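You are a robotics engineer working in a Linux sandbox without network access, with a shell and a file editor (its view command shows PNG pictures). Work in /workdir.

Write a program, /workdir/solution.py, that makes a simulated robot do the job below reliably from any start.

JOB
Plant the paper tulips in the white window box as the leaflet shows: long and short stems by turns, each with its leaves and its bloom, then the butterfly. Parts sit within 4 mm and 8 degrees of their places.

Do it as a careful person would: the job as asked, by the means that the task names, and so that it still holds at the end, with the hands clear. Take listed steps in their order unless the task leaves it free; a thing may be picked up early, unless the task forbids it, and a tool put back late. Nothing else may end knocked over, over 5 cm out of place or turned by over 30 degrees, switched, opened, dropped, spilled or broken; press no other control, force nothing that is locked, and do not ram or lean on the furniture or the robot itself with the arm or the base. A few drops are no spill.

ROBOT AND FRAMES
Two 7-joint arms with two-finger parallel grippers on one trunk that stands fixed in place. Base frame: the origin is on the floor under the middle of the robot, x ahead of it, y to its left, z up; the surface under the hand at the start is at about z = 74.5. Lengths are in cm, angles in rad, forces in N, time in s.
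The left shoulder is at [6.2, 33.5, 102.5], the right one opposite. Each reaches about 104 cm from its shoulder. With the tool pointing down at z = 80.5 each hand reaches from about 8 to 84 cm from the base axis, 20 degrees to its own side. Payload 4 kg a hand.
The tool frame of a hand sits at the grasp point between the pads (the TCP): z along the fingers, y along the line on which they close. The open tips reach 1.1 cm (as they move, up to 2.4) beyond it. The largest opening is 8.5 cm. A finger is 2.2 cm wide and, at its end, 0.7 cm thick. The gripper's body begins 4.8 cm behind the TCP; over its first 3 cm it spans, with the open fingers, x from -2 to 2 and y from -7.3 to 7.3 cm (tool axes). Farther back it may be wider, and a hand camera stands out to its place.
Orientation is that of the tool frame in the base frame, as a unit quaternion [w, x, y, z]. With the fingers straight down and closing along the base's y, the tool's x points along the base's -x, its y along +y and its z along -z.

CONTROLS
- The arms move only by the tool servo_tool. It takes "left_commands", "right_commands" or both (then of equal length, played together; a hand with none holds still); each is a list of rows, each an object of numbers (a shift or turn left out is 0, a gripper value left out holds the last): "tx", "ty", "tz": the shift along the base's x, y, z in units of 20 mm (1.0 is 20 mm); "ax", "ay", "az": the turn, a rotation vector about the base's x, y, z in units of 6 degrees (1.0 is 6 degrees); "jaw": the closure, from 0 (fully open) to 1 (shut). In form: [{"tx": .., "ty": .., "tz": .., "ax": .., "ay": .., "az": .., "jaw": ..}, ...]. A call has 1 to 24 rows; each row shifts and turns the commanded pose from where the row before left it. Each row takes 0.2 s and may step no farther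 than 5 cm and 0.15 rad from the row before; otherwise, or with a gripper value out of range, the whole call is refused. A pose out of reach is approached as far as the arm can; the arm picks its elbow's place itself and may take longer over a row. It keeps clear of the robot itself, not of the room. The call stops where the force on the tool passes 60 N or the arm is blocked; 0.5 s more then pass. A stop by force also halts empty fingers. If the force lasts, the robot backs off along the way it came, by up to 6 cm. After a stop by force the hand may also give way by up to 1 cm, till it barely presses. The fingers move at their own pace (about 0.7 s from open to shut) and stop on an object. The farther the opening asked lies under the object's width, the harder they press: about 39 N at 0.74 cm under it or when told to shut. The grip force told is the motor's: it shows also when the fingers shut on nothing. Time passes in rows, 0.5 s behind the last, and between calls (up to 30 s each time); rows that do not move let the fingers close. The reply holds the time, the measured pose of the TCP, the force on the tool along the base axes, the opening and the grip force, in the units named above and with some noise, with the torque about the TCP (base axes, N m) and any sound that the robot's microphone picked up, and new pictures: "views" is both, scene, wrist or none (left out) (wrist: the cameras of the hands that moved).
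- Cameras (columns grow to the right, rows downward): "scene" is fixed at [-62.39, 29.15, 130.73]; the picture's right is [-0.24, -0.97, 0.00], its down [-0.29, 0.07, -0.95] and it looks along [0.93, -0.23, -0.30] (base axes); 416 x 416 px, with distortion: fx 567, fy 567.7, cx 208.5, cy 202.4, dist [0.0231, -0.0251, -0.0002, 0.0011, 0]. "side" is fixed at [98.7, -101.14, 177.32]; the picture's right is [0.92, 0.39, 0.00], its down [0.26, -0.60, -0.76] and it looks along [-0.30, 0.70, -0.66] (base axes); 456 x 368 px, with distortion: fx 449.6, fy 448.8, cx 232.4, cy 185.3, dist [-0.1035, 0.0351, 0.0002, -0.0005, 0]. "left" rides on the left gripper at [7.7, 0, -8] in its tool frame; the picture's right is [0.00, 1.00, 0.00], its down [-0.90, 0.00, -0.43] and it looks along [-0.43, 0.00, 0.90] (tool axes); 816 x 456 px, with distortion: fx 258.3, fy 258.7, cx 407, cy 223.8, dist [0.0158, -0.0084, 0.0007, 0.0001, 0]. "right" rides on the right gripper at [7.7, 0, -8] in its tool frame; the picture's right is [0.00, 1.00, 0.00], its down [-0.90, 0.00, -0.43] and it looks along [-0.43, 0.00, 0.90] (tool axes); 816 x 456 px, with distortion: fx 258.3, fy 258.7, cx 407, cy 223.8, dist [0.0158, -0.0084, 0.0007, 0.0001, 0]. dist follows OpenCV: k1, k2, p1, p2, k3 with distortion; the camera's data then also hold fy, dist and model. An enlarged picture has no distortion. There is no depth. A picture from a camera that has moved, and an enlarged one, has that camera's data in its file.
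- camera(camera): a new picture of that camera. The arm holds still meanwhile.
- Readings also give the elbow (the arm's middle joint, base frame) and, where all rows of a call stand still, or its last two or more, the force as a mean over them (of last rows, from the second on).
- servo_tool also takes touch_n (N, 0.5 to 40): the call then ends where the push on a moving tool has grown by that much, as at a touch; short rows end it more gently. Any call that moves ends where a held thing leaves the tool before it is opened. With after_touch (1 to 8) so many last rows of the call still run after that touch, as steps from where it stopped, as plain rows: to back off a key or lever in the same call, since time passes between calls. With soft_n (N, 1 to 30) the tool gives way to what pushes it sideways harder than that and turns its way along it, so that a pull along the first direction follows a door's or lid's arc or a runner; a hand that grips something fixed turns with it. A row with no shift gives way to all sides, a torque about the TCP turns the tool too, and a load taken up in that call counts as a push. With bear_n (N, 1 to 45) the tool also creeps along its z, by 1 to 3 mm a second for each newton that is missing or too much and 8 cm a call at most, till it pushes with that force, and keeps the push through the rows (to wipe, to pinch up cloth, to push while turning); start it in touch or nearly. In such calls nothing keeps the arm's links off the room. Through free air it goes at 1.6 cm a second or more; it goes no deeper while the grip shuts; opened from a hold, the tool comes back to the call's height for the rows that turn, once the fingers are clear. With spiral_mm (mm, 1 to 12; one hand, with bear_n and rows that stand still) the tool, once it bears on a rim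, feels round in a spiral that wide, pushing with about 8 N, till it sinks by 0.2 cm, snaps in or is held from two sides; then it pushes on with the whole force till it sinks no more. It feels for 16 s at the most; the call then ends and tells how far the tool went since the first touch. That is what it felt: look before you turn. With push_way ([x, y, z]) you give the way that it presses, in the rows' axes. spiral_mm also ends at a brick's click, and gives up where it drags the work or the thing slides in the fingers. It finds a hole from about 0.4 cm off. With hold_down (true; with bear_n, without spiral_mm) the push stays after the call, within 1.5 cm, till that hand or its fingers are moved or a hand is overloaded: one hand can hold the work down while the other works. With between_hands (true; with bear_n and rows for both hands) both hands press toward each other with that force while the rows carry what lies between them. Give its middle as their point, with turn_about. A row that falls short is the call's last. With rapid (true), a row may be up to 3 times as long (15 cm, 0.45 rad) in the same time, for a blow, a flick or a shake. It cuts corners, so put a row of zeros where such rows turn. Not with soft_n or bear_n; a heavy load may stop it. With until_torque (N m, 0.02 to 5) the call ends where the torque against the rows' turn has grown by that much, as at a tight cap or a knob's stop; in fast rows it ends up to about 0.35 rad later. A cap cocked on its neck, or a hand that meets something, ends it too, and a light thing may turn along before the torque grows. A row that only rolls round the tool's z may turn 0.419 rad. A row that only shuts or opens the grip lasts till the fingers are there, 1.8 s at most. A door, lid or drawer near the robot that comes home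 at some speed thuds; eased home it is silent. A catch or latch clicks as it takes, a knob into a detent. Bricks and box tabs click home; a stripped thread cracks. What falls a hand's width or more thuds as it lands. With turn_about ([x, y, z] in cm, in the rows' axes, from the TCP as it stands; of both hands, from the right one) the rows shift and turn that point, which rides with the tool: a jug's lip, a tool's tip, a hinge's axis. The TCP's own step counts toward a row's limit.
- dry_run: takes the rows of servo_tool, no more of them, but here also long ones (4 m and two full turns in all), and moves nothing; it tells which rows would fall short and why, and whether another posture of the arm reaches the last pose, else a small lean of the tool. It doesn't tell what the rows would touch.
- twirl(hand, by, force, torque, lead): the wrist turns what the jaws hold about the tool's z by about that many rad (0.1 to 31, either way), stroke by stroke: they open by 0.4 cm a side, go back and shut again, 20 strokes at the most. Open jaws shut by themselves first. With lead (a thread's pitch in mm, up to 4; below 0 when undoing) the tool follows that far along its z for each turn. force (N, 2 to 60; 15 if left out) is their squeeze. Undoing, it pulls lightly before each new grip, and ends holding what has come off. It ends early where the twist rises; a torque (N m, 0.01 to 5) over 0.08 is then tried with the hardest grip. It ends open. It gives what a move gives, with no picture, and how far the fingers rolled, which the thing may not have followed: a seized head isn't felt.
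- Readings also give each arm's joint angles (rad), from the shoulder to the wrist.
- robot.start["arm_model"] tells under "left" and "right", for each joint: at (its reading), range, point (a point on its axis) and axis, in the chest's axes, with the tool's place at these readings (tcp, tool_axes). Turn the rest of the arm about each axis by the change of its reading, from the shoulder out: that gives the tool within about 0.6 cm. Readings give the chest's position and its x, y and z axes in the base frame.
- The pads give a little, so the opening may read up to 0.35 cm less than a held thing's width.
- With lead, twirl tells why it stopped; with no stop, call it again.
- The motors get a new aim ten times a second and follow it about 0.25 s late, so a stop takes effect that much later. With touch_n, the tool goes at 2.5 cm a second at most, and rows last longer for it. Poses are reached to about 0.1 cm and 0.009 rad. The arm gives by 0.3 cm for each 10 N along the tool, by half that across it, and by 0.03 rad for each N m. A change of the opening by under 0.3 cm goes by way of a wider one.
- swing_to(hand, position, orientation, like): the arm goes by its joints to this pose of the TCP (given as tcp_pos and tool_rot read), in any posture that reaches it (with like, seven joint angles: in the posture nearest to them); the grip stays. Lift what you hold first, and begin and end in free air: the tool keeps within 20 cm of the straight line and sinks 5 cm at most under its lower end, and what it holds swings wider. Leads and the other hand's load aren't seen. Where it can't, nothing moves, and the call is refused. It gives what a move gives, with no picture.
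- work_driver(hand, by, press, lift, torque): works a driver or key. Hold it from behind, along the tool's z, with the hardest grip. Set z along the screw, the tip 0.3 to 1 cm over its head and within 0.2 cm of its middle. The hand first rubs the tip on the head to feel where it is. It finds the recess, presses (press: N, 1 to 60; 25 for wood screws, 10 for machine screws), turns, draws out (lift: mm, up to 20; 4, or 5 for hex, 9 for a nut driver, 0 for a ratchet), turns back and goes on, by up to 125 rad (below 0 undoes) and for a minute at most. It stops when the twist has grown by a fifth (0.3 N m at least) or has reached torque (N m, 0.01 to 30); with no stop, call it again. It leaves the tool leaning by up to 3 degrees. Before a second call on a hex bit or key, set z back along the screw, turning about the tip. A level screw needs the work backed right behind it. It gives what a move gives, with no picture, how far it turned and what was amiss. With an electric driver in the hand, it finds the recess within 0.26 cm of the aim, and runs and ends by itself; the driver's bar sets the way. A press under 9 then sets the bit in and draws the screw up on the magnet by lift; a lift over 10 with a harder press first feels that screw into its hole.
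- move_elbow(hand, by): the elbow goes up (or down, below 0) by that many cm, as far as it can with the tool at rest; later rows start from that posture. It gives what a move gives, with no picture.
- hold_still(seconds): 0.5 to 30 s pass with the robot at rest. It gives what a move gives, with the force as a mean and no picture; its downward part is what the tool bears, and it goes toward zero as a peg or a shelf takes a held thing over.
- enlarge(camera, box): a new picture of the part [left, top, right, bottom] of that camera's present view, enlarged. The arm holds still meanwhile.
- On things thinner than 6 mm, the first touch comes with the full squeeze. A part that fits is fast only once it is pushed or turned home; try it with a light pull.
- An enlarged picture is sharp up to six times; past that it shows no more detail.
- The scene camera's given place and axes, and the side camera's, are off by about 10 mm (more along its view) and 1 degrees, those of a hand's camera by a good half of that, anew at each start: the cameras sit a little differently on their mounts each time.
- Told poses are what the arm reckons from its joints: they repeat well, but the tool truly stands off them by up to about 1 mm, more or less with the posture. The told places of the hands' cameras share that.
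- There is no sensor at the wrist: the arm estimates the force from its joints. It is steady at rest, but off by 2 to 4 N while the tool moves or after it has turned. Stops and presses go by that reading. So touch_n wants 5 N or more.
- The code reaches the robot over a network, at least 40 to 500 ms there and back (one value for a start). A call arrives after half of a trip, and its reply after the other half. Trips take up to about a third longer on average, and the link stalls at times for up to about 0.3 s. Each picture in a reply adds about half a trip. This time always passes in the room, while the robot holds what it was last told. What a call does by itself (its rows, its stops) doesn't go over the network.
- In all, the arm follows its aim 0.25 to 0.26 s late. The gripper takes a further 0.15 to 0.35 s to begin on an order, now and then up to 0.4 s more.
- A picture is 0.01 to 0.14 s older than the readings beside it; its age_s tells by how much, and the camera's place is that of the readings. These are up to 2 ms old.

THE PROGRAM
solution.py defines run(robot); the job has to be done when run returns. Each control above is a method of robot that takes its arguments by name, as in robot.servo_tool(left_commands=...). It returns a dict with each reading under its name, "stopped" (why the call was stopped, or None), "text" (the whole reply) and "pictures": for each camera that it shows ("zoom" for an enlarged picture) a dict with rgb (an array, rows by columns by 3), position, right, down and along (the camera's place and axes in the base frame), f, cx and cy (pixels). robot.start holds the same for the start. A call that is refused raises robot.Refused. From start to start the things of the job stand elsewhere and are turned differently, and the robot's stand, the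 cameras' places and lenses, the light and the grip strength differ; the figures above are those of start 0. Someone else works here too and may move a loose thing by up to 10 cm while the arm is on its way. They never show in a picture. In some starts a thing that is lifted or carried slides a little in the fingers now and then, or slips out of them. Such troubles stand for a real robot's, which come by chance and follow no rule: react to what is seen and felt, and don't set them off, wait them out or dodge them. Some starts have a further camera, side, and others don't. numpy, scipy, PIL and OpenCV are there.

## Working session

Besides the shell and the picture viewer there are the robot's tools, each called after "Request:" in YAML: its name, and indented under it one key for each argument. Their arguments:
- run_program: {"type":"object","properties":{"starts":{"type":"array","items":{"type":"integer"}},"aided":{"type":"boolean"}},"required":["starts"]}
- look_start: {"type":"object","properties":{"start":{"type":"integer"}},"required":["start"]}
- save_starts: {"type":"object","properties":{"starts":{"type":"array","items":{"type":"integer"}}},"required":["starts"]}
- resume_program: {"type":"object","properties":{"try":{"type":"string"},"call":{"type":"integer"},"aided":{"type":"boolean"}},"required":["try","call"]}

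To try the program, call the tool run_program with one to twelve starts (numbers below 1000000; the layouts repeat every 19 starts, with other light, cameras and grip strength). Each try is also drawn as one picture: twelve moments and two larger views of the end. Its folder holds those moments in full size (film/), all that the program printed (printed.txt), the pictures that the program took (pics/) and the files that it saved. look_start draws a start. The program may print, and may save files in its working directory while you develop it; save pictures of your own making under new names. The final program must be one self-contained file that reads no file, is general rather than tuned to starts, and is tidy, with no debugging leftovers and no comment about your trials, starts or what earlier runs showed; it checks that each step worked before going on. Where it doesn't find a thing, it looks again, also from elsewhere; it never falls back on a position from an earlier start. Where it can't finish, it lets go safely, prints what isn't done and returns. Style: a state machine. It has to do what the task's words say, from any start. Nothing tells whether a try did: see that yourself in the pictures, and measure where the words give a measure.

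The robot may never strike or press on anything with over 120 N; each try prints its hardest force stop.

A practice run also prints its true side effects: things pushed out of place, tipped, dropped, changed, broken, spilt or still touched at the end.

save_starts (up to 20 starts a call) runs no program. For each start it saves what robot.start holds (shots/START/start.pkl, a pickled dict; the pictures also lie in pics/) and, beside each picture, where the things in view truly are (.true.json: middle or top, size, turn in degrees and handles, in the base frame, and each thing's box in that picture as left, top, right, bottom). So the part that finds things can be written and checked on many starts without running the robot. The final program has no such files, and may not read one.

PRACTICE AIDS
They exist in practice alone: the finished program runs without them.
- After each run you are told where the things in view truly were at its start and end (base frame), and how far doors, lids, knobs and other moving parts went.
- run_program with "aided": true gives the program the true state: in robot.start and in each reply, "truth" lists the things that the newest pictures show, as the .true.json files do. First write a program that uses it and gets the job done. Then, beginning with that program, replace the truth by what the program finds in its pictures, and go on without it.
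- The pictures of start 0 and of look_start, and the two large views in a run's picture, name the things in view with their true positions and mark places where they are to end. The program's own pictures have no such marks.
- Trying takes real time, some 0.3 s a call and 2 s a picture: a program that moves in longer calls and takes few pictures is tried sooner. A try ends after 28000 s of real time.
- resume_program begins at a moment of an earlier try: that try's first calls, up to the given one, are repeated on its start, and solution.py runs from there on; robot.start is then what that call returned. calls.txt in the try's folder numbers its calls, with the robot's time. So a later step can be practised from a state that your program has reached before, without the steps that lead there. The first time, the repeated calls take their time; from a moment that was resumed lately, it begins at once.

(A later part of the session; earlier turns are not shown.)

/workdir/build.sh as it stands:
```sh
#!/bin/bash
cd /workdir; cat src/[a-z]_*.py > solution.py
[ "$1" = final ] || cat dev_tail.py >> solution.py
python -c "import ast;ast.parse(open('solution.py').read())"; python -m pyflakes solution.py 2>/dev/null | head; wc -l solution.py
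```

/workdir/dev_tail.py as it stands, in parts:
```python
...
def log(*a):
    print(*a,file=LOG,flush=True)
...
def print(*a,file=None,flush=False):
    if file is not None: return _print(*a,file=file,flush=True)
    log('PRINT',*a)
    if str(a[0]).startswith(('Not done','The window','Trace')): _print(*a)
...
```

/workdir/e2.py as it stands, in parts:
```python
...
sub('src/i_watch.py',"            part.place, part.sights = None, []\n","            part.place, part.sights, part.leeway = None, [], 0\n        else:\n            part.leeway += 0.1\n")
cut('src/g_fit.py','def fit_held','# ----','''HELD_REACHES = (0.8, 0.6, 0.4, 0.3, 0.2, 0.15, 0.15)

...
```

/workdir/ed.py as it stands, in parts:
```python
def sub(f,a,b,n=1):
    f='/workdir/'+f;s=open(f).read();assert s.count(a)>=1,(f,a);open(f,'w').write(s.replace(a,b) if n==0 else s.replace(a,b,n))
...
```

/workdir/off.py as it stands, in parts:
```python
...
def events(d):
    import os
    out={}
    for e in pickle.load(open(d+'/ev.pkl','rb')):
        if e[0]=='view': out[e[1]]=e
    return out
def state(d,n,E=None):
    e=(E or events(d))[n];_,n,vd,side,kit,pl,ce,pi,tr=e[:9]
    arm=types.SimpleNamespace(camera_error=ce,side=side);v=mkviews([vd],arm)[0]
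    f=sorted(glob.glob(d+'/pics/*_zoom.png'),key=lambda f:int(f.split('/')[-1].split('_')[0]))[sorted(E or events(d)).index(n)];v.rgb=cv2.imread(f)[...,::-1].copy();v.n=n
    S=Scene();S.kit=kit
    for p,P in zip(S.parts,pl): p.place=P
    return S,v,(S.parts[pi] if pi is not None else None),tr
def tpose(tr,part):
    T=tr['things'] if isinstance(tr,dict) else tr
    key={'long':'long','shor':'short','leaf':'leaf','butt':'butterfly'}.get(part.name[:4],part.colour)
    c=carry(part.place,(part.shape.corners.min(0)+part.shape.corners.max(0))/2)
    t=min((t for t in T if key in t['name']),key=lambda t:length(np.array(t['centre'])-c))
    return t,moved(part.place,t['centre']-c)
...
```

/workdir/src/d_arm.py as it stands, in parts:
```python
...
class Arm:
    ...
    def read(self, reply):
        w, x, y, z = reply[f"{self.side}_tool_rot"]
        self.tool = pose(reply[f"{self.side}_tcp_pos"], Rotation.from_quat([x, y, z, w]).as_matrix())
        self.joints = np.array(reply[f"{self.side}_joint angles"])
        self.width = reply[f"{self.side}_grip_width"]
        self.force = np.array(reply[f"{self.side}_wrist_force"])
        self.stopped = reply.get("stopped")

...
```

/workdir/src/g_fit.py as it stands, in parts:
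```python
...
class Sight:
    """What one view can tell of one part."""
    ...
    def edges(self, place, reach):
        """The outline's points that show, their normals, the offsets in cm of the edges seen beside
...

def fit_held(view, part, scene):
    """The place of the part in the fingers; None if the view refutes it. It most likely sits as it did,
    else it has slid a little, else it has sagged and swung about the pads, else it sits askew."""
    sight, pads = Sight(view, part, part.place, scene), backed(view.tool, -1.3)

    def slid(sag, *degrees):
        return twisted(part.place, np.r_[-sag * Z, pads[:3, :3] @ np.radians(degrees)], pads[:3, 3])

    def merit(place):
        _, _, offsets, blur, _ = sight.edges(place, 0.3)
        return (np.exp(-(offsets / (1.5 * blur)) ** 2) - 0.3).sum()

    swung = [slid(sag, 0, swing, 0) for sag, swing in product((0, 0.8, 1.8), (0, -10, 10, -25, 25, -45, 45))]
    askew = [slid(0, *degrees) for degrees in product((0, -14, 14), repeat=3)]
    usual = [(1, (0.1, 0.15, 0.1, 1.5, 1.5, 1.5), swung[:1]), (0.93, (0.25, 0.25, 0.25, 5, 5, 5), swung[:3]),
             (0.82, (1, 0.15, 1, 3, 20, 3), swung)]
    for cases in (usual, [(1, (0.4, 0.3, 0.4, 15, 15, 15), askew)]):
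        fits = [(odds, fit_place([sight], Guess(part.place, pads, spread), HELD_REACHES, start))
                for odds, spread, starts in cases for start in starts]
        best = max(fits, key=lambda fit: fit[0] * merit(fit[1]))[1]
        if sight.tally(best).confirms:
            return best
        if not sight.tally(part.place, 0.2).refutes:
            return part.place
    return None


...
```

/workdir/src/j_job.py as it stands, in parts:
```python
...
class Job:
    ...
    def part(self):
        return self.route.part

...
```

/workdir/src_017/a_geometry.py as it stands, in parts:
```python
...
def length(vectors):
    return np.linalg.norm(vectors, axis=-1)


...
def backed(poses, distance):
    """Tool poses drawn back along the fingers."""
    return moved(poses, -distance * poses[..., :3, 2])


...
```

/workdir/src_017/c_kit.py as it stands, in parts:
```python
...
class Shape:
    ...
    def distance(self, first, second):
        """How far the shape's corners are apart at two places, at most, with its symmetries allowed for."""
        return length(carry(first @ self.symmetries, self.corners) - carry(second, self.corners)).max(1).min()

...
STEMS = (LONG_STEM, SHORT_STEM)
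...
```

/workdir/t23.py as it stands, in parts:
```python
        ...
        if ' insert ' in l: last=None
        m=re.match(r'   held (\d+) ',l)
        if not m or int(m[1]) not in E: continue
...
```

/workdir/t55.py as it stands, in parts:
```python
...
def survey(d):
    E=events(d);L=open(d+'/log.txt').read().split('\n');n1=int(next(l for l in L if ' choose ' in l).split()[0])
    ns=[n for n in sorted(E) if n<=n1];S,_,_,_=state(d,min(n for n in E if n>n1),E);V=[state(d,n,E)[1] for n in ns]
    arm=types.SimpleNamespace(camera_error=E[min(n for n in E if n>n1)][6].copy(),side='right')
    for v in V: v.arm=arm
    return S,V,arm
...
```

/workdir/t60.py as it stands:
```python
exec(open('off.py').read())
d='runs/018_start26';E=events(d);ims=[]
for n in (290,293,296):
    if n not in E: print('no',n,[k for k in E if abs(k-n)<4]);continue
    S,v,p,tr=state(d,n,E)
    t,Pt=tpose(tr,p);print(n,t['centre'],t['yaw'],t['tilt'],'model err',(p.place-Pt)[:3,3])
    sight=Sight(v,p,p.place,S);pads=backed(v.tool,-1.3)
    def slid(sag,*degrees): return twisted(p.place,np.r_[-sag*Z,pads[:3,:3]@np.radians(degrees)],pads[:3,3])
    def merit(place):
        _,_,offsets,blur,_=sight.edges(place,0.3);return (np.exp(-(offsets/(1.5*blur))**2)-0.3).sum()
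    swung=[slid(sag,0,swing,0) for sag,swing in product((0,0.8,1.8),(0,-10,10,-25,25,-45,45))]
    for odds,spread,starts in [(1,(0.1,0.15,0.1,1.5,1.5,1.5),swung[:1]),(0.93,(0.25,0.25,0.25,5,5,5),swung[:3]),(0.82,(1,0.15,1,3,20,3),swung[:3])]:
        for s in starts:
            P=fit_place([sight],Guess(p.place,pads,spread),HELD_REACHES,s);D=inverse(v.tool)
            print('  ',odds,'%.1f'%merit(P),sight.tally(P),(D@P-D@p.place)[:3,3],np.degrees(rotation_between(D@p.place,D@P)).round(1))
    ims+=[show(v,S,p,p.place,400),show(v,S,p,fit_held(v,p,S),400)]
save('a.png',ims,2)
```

```bash
cd /workdir; sed -i 's/(0.82,(1,0.15,1,3,20,3),swung\[:3\])/(0.82,(1,0.15,1,3,20,3),swung)/; s/for n in (290,293,296)/for n in (293,)/' t60.py; OMP_NUM_THREADS=1 python t60.py | cut -c1-150
```

```text
293 [80.7, -40.0, 80.9] -48.0 0 model err [ 0.07 -0.07  0.04]
   1 38.3 Tally(agreeing=76, failing=7, shown=np.float64(0.9880952380952381)) [-0.01 -0.01  0.01] [-0.1 -0.  -0. ]
   0.93 38.6 Tally(agreeing=75, failing=8, shown=np.float64(0.9880952380952381)) [-0.01 -0.    0.02] [-0.4  0.2 -0.5]
   0.93 38.6 Tally(agreeing=75, failing=8, shown=np.float64(0.9880952380952381)) [-0.01 -0.    0.02] [-0.4  0.2 -0.5]
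   0.93 38.6 Tally(agreeing=75, failing=8, shown=np.float64(0.9880952380952381)) [-0.01 -0.    0.02] [-0.4  0.2 -0.5]
   0.82 40.4 Tally(agreeing=74, failing=11, shown=np.float64(0.9883720930232558)) [ 0.05 -0.01  0.01] [-0.2  3.8 -0.2]
   0.82 40.5 Tally(agreeing=74, failing=10, shown=np.float64(0.9882352941176471)) [ 0.03 -0.01  0.02] [-0.2  2.7 -0.2]
   0.82 40.5 Tally(agreeing=74, failing=11, shown=np.float64(0.9883720930232558)) [ 0.06 -0.01  0.01] [-0.2  4.  -0.2]
   0.82 21.1 Tally(agreeing=66, failing=13, shown=np.float64(0.9875)) [-0.94 -0.04  0.17] [  1.3 -20.4   2.3]
   0.82 46.3 Tally(agreeing=80, failing=10, shown=np.float64(0.9782608695652174)) [ 0.09 -0.01 -0.02] [-0.5  5.9 -0.6]
   0.82 21.7 Tally(agreeing=68, failing=12, shown=np.float64(0.9876543209876543)) [-0.99 -0.07  0.21] [  1.5 -20.4   2.2]
   0.82 47.4 Tally(agreeing=81, failing=12, shown=np.float64(0.9893617021276596)) [ 0.19 -0.01 -0.1 ] [-0.5  9.9 -0.7]
   0.82 40.3 Tally(agreeing=73, failing=12, shown=np.float64(0.9883720930232558)) [ 0.06 -0.01  0.01] [-0.2  4.2 -0.2]
   0.82 38.8 Tally(agreeing=84, failing=8, shown=np.float64(0.968421052631579)) [-0.1   0.   -0.07] [-1.6 -6.7 -2.7]
   0.82 40.4 Tally(agreeing=73, failing=12, shown=np.float64(0.9883720930232558)) [ 0.06 -0.01  0.01] [-0.1  4.4 -0.1]
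   0.82 19.9 Tally(agreeing=63, failing=16, shown=np.float64(0.9875)) [-0.82 -0.05  0.08] [  1.3 -19.9   2.2]
   0.82 40.4 Tally(agreeing=73, failing=12, shown=np.float64(0.9883720930232558)) [ 0.07 -0.01  0.01] [-0.1  4.5 -0.1]
   0.82 20.3 Tally(agreeing=65, failing=13, shown=np.float64(0.9873417721518988)) [-0.89 -0.03  0.14] [  1.2 -20.4   2.5]
   0.82 46.4 Tally(agreeing=80, failing=11, shown=np.float64(0.978494623655914)) [ 0.11 -0.01 -0.03] [-0.5  6.9 -0.7]
   0.82 -2.0 Tally(agreeing=33, failing=54, shown=np.float64(1.0)) [0.76 0.02 1.11] [-0.5  8.8 -0.1]
   0.82 -4.1 Tally(agreeing=27, failing=55, shown=np.float64(1.0)) [0.6  0.03 1.46] [-0.6 -1.5  0.3]
   0.82 1.0 Tally(agreeing=39, failing=51, shown=np.float64(1.0)) [0.82 0.04 1.21] [-0.9  8.6 -0.1]
   0.82 9.7 Tally(agreeing=41, failing=38, shown=np.float64(0.9753086419753086)) [-0.75  0.02  0.82] [ -0.1 -32.5   1.5]
   0.82 1.1 Tally(agreeing=42, failing=49, shown=np.float64(1.0)) [0.88 0.04 1.22] [-0.9 10.2  0.2]
   0.82 12.9 Tally(agreeing=54, failing=27, shown=np.float64(0.9878048780487805)) [-0.8  -0.02  0.6 ] [  0.5 -35.    2.7]
   0.82 2.9 Tally(agreeing=40, failing=52, shown=np.float64(1.0)) [1.21 0.04 0.78] [-0.8 21.9  0.3]
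```

View /workdir/tmp/a.png

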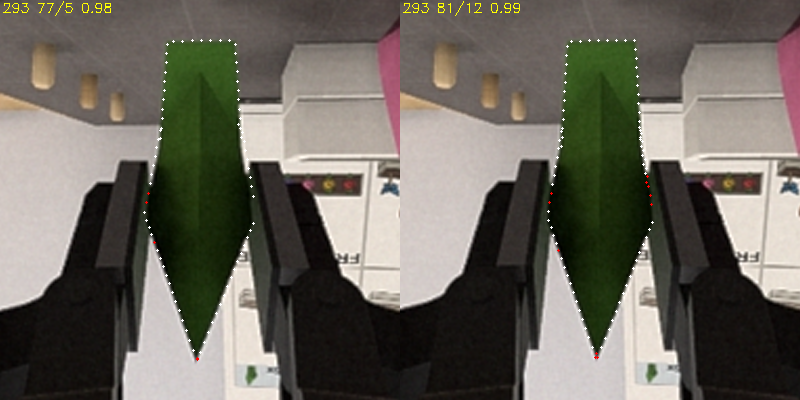

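```bash
cd /workdir; cat > e1.py <<'EOF'
from ed import *
sub('g_fit.py','''    sight, pads = Sight(view, part, part.place, scene), backed(view.tool, -1.3)
''','''    sight, pads = Sight(view, part, part.place, scene), backed(view.tool, -1.3)
    expected = len(sight.edges(part.place, 0.3)[0])
''')
sub('g_fit.py','''- 0.3).sum()

    swung''','''- 0.3).sum() / max(len(offsets), expected, 1)

    swung''')
EOF
cat ed.py; python e1.py; cat > t61.py <<'EOF'
exec(open('off.py').read())
import re
src=open('src_017/g_fit.py').read();old={};exec(src[src.index('def fit_held'):src.index('# ----',src.index('def fit_held'))].replace('def fit_held','def fit_old'))
for d in sys.argv[1:]:
    E=events(d);ns=[int(m) for m in re.findall(r'held (\d+)',open(d+'/log.txt').read())];k=0
    for n in ns:
        if n not in E or not E[n][8]: continue
        S,v,p,tr=state(d,n,E)
        if p.shape in STEMS: continue
        A,B=fit_old(v,p,S),fit_held(v,p,S);k+=1
        if (A is None)!=(B is None) or A is not None and p.shape.distance(A,B)>.15:
            def e(P):
                if P is None: return 'None'
                p.place=P
                try: t,T=tpose(tr,p)
                except Exception: return '?'
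                return 'err %.2f tilt %.0f/%d'%(length((P-T)[:3,3]),np.degrees(np.arccos(min(P[2,2],1))),t['tilt'])
            print(d[5:],n,p.name,'old',e(A),'| new',e(B),flush=True)
    print(d,k,flush=True)
EOF
(OMP_NUM_THREADS=1 timeout 570 python t61.py runs/018_* runs/014_* > tmp/o1.txt 2>&1 & OMP_NUM_THREADS=1 timeout 570 python t61.py runs/017_* runs/015_* > tmp/o2.txt 2>&1; wait); cat tmp/o1.txt tmp/o2.txt | cut -c1-150
```

```text
def sub(f,a,b,n=1):
    f='/workdir/'+f;s=open(f).read();assert s.count(a)>=1,(f,a);open(f,'w').write(s.replace(a,b) if n==0 else s.replace(a,b,n))
def cut(f,a,b,new):
    f='/workdir/'+f;s=open(f).read();i=s.index(a);j=s.index(b,i) if b else len(s);open(f,'w').write(s[:i]+new+s[j:])
runs/018_start14 24
runs/018_start19 24
runs/018_start24 26
runs/018_start26 31
runs/018_start30 24
runs/018_start35 28
runs/014_start0 28
runs/014_start11 24
runs/014_start14 24
runs/014_start15 30
runs/014_start16 29
runs/014_start4 22
runs/017_start1 50
runs/017_start17 29
runs/017_start18 26
runs/017_start2 39
runs/017_start3 22
runs/017_start6 29
runs/015_start10 30
runs/015_start12 29
runs/015_start13 31
runs/015_start4 30
runs/015_start8 37
runs/015_start9 31Traceback (most recent call last):
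  File "/workdir/e1.py", line 2, in <module>
    sub('g_fit.py','''    sight, pads = Sight(view, part, part.place, scene), backed(view.tool, -1.3)
    ~~~^^^^^^^^^^^^^^^^^^^^^^^^^^^^^^^^^^^^^^^^^^^^^^^^^^^^^^^^^^^^^^^^^^^^^^^^^^^^^^^^^^^^^^^^^^^^^^
    ''','''    sight, pads = Sight(view, part, part.place, scene), backed(view.tool, -1.3)
    ^^^^^^^^^^^^^^^^^^^^^^^^^^^^^^^^^^^^^^^^^^^^^^^^^^^^^^^^^^^^^^^^^^^^^^^^^^^^^^^^^^^^^^
        expected = len(sight.edges(part.place, 0.3)[0])
        ^^^^^^^^^^^^^^^^^^^^^^^^^^^^^^^^^^^^^^^^^^^^^^^
    ''')
    ^^^^
  File "/workdir/ed.py", line 2, in sub
    f='/workdir/'+f;s=open(f).read();assert s.count(a)>=1,(f,a);open(f,'w').write(s.replace(a,b) if n==0 else s.replace(a,b,n))
                      ~~~~^^^
FileNotFoundError: [Errno 2] No such file or directory: '/workdir/g_fit.py'
```

```bash
cd /workdir; sed -i "s#'g_fit.py'#'src/g_fit.py'#" e1.py; python e1.py && (OMP_NUM_THREADS=1 timeout 570 python t61.py runs/018_* runs/014_* > tmp/o1.txt 2>&1 & OMP_NUM_THREADS=1 timeout 570 python t61.py runs/017_* runs/015_* > tmp/o2.txt 2>&1; wait); cat tmp/o1.txt tmp/o2.txt | grep -v "^runs" | cut -c1-150
```

```text
018_start14 169 leaf pair old err 0.18 tilt 3/0 | new err 0.10 tilt 0/0
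018_start14 173 leaf pair old err 0.08 tilt 6/5 | new err 0.07 tilt 5/5
018_start14 249 leaf pair old err 0.12 tilt 4/1 | new err 0.03 tilt 1/1
018_start14 252 leaf pair old err 0.16 tilt 3/1 | new err 0.04 tilt 1/1
018_start26 207 leaf pair old err 0.35 tilt 3/0 | new err 0.09 tilt 0/0
018_start26 210 leaf pair old err 0.03 tilt 1/0 | new err 0.05 tilt 0/0
018_start26 293 leaf pair old err 0.44 tilt 10/0 | new err 0.12 tilt 0/0
018_start26 373 red bloom old err 0.33 tilt 7/1 | new err 0.07 tilt 1/1
018_start26 376 red bloom old err 0.12 tilt 4/0 | new err 0.13 tilt 1/0
018_start30 155 leaf pair old err 0.30 tilt 1/1 | new err 0.20 tilt 1/1
018_start35 363 red bloom old err 0.35 tilt 6/1 | new err 0.16 tilt 1/1
018_start35 366 red bloom old err 0.33 tilt 6/1 | new err 0.09 tilt 1/1
014_start14 154 leaf pair old err 0.08 tilt 6/6 | new err 0.12 tilt 5/6
014_start14 219 leaf pair old err 0.30 tilt 6/1 | new err 0.05 tilt 1/1
014_start14 222 leaf pair old err 0.11 tilt 7/8 | new err 0.06 tilt 7/8
014_start15 267 leaf pair old err 0.34 tilt 3/3 | new err 0.17 tilt 1/3
014_start15 554 butterfly old err 0.23 tilt 1/1 | new err 0.12 tilt 1/1
014_start15 557 butterfly old err 0.30 tilt 1/0 | new err 0.18 tilt 0/0
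014_start16 308 yellow bloom old err 0.40 tilt 7/0 | new err 0.20 tilt 0/0
014_start4 367 leaf pair old err 0.83 tilt 16/0 | new err 0.17 tilt 0/0
017_start1 751 butterfly old err 0.22 tilt 86/88 | new err 0.44 tilt 86/88
017_start18 191 leaf pair old err 0.16 tilt 2/1 | new err 0.15 tilt 0/1
017_start18 196 leaf pair old err 0.18 tilt 2/0 | new err 0.12 tilt 0/0
017_start18 214 leaf pair old err 0.22 tilt 7/1 | new err 0.15 tilt 1/1
017_start18 217 leaf pair old err 0.10 tilt 4/5 | new err 0.08 tilt 4/5
017_start18 256 leaf pair old err 0.15 tilt 3/1 | new err 0.08 tilt 0/1
017_start18 276 leaf pair old err 0.13 tilt 2/1 | new err 0.11 tilt 0/1
017_start3 184 leaf pair old err 0.26 tilt 3/3 | new err 0.12 tilt 1/3
017_start3 214 leaf pair old err 0.32 tilt 1/3 | new err 0.15 tilt 2/3
017_start3 258 leaf pair old err 0.47 tilt 6/0 | new err 0.12 tilt 0/0
017_start3 261 leaf pair old err 0.28 tilt 1/1 | new err 0.21 tilt 0/1
015_start12 390 butterfly old err 0.46 tilt 90/85 | new err 0.22 tilt 84/85
015_start4 364 red bloom old err 0.19 tilt 5/0 | new err 0.09 tilt 2/0
015_start4 428 orange bloom old err 0.16 tilt 5/0 | new err 0.06 tilt 2/0
015_start8 294 leaf pair old err 0.51 tilt 74/75 | new err 0.26 tilt 83/75
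015_start9 372 red bloom old err 0.20 tilt 5/0 | new err 0.12 tilt 0/0
```

```bash
cd /workdir; cat t57.py; OMP_NUM_THREADS=1 timeout 500 python t57.py 0 14 2>&1 | cut -c1-200
```

```text
exec(open('ksim.py').read().split("if __name__")[0])
f=Job.bring
def bring(J):
    a=len(RB.carry);s=RB.swings;t=time.process_time();nx=f(J);c=np.array(RB.carry[a:]).reshape(-1,3)
    edge=c[c[:,1]<-14]
    print('%-12s from %s to %s top %.0f edge-top %.0f swings %d cpu %.1f'%(J.part.name,c[0].round(),c[-1].round(),c[:,2].max(),edge[:,2].max(initial=0),RB.swings-s,time.process_time()-t),file=sys.stderr);return nx
bring.__name__='bring';Job.bring=bring
for n in sys.argv[1:]: print(simulate(int(n))[1])
long stem    from [-13.  -1.  13.] to [ 0. -0. 16.] top 16 edge-top 0 swings 0 cpu 0.1
long stem    from [-14.  -6.  14.] to [11. -0. 16.] top 16 edge-top 0 swings 0 cpu 0.3
long stem    from [-14.   4.  14.] to [22. -0. 16.] top 34 edge-top 0 swings 0 cpu 0.4
short stem   from [-14. -11.  12.] to [ 6. -0. 14.] top 15 edge-top 0 swings 0 cpu 0.3
short stem   from [-14. -17.  12.] to [17. -0. 14.] top 15 edge-top 15 swings 0 cpu 0.3
leaf pair    from [47. -1.  6.] to [-0. -0. 21.] top 22 edge-top 0 swings 0 cpu 0.4
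leaf pair    from [ 45. -11.   5.] to [ 6.  0. 18.] top 27 edge-top 0 swings 0 cpu 0.4
leaf pair    from [48.  6.  6.] to [11. -0. 21.] top 30 edge-top 0 swings 0 cpu 0.4
leaf pair    from [40. 16.  5.] to [17.  0. 18.] top 27 edge-top 0 swings 0 cpu 0.4
leaf pair    from [33. -8.  6.] to [22. -0. 21.] top 25 edge-top 0 swings 0 cpu 0.2
yellow bloom from [  4. -18.   5.] to [ 6. -0. 18.] top 22 edge-top 9 swings 0 cpu 0.2
purple bloom from [ 11. -21.   6.] to [16. -0. 18.] top 22 edge-top 13 swings 0 cpu 0.2
red bloom    from [ 25. -11.   5.] to [-0.  0. 21.] top 25 edge-top 0 swings 0 cpu 0.3
pink bloom   from [ 32. -15.   5.] to [11.  0. 21.] top 30 edge-top 6 swings 0 cpu 0.3
orange bloom from [ 17. -16.   5.] to [22. -0. 21.] top 25 edge-top 7 swings 0 cpu 0.2
butterfly    from [-18.  10.   6.] to [-14.  -7.  13.] top 13 edge-top 0 swings 0 cpu 0.7
butterfly    from [-14.  -8.  12.] to [28. -0. 15.] top 31 edge-top 0 swings 0 cpu 1.1
long stem    from [-13.   3.  13.] to [ 0. -0. 16.] top 16 edge-top 0 swings 0 cpu 0.0
long stem    from [-14.  -2.  14.] to [11. -0. 16.] top 32 edge-top 0 swings 0 cpu 0.3
long stem    from [-13.  -6.  13.] to [22. -0. 16.] top 34 edge-top 0 swings 0 cpu 0.3
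short stem   from [-14. -12.  12.] to [ 6. -0. 14.] top 15 edge-top 0 swings 0 cpu 0.2
short stem   from [-14. -17.  12.] to [17. -0. 14.] top 15 edge-top 15 swings 0 cpu 0.2
leaf pair    from [47. -7.  6.] to [-0. -0. 21.] top 30 edge-top 0 swings 0 cpu 0.3
leaf pair    from [37. -4.  6.] to [ 6.  0. 18.] top 34 edge-top 0 swings 0 cpu 0.4
leaf pair    from [ 14. -21.   5.] to [11. -0. 21.] top 25 edge-top 14 swings 0 cpu 0.2
leaf pair    from [40. 13.  6.] to [17.  0. 18.] top 34 edge-top 0 swings 0 cpu 0.3
leaf pair    from [47.  3.  6.] to [22. -0. 21.] top 25 edge-top 0 swings 0 cpu 0.2
yellow bloom from [ -9. -20.   5.] to [ 5. -0. 18.] top 22 edge-top 12 swings 0 cpu 0.2
purple bloom from [  1. -19.   5.] to [17. -0. 18.] top 22 edge-top 15 swings 0 cpu 0.3
red bloom    from [ 22. -20.   5.] to [ 0. -0. 21.] top 25 edge-top 17 swings 0 cpu 0.3
pink bloom   from [26. -9.  5.] to [11. -0. 21.] top 30 edge-top 0 swings 0 cpu 0.3
orange bloom from [ 10. -10.   5.] to [22. -0. 21.] top 30 edge-top 0 swings 0 cpu 0.3
butterfly    from [  5. -10.   7.] to [ 34. -11.   3.] top 7 edge-top 0 swings 0 cpu 0.3
butterfly    from [ 34. -10.   4.] to [28. -0. 15.] top 15 edge-top 0 swings 0 cpu 0.2
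OK  L0 picks 17 t 646 swings 11 gap (0.51, 'grasp', 'leaf pair') carry n 650 z 19/34 off 0.00 cpu 59 
OK  L14 picks 17 t 645 swings 19 gap (0.64, 'push_home', 'leaf pair') carry n 651 z 18/34 off 0.00 cpu 45 
```

```bash
cd /workdir; grep -h -B6 -A3 "slipped\|left the tool\|SETBACK stopped" runs/01[3456]*/log.txt | grep -v "^   stop.*changed" | cut -c1-170 | grep -i "slipped\|SETBACK\|^   stop\|choose" | head -70
```

```text
128 256s choose leaf pair [44.4 -9.3  2.8] cost 0.4 right w 2.55 tilt 41 az -13 
   stop 137 the held thing left the tool; the comman [ 73.05 -25.27  99.21] [ 1.6  1.3 -2.1]
136 273s bring SETBACK stopped on the way (stopped in row 15 (right hand): the held thing left the tool; the commanded pose is now the measured one)
140 277s choose -> inspect [('leaf pair', array([20.1, -3.5, 21.2]))] 
147 287s choose leaf pair [ 35.6 -18.8   2.8] cost 0.5 right w 2.55 tilt 54 az -20 
276 565s choose leaf pair [ 54.4 -18.9  -0.5] cost 16.0 right w 3.3 tilt 28 az 2 cpu 22
   stop 282 the held thing left the tool; the comman [ 85.14 -63.42  76.92] [ 1.5  1.8 -1.6]
278 598s grasp SETBACK the fingers did not close on the leaf pair
284 600s choose -> inspect [('leaf pair', array([ 54.4, -18.8,  -0.8]))] 
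322 738s grasp SETBACK the fingers did not close on the leaf pair
327 741s choose -> inspect [('leaf pair', array([ 56.7, -18.4,  -1.2]))] 
334 752s choose leaf pair [ 57.2 -18.3  -1.3] cost 16.1 right w 3.3 tilt 37 az 7 cpu 28
   stop 341 the held thing left the tool; the comman [ 86.77 -64.74  75.8 ] [ 1.3 -1.7  1.9]
336 792s grasp SETBACK the fingers did not close on the leaf pair
343 795s choose -> inspect [('leaf pair', array([ 57.2, -18.3,  -1.3]))] 
350 805s choose leaf pair [ 58.5 -18.3  -1.3] cost 16.1 right w 3.3 tilt 38 az 10 cpu 28
   stop 357 the held thing left the tool; the comman [ 87.71 -65.56  76.45] [ 0.1 -0.2  0.4]
352 845s grasp SETBACK the leaf pair did not come up freely
360 849s choose -> inspect [('leaf pair', array([ 58.4, -18.3,  -1.1]))] 
367 860s choose leaf pair [ 59.  -18.2  -1.2] cost 16.1 right w 3.3 tilt 36 az 10 cpu 27
   stop 373 the held thing left the tool; the comman [ 88.1  -65.92  75.82] [-0.6 -1.7  0.4]
369 898s grasp SETBACK the fingers did not close on the leaf pair
375 901s choose -> inspect [('leaf pair', array([ 59. , -18.2,  -1.3]))] 
   stop 560 the held thing left the tool; the comman [ 40.59 -15.8   85.18] [-0.3 -0.1  0. ]
562 1288s aim SETBACK the butterfly has slipped out
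566 1292s choose -> inspect [('butterfly', array([-14.4, -16.5,  13. ]))] 
372 671s choose butterfly [ 8.9 -8.   0.9] cost 9.3 right w 0.8 tilt 20 az 20 cpu 19
   stop 382 the held thing left the tool; the comman [ 35.32 -10.86  83.08] [ 0.9 -0.4  1.6]
381 712s lift SETBACK the butterfly did not come up freely
385 716s choose -> inspect [('butterfly', array([ 9. , -7.9,  5. ]))] 
546 1118s choose -> inspect [('orange bloom', array([21.9,  0.4, 17.3]))] 
553 1132s choose butterfly [-12.   15.2   0.7] cost 11.1 right w 0.8 tilt 38 az 30 cpu 15
   stop 563 the held thing left the tool; the comman [62.28 20.86 88.9 ] [ 2.2 -1.2 -1.9]
562 1173s lift SETBACK the butterfly did not come up freely
   stop 229 the held thing left the tool; the comman [ 72.04   0.28 132.52] [ 3.3 -0.3 -0.5]
216 535s bring SETBACK stopped on the way (stopped (right hand): the held thing left the tool; the commanded pose is now the measured one)
232 540s choose -> inspect [('leaf pair', array([ 8.3, 10.7, 56.8]))] 
242 559s choose -> hunt [] 
511 1249s choose leaf pair [ 34.  -10.4   2.8] cost 0.6 right w 2.55 tilt 54 az 56 
   stop 521 the held thing left the tool; the comman [63.07 -8.71 99.34] [-0.8  2.8  1.3]
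520 1267s bring SETBACK stopped on the way (stopped in row 14 (right hand): the held thing left the tool; the commanded pose is now the measured one)
524 1272s choose -> inspect [('leaf pair', array([10.4, -3.1, 21.4]))] 
537 1304s choose leaf pair [23.5 -8.9  1.2] cost 16.1 right w 0.7 tilt 5 az 26 cpu 47
93 193s choose short stem [-14.  -11.5   6.5] cost 0.1 right w 1.0 tilt 0 az -172 
   stop 99 the held thing left the tool; the comman [46.18 -6.91 92.71] [ 0.8 -1.2  0.1]
98 205s lift SETBACK the short stem did not come up freely
102 209s choose -> inspect [('short stem', array([-14. , -11.6,  11.1]))] 
```

```bash
cd /workdir; ./build.sh; rm -rf src_018; cp -r src src_018
```

```text
2574 solution.py
```

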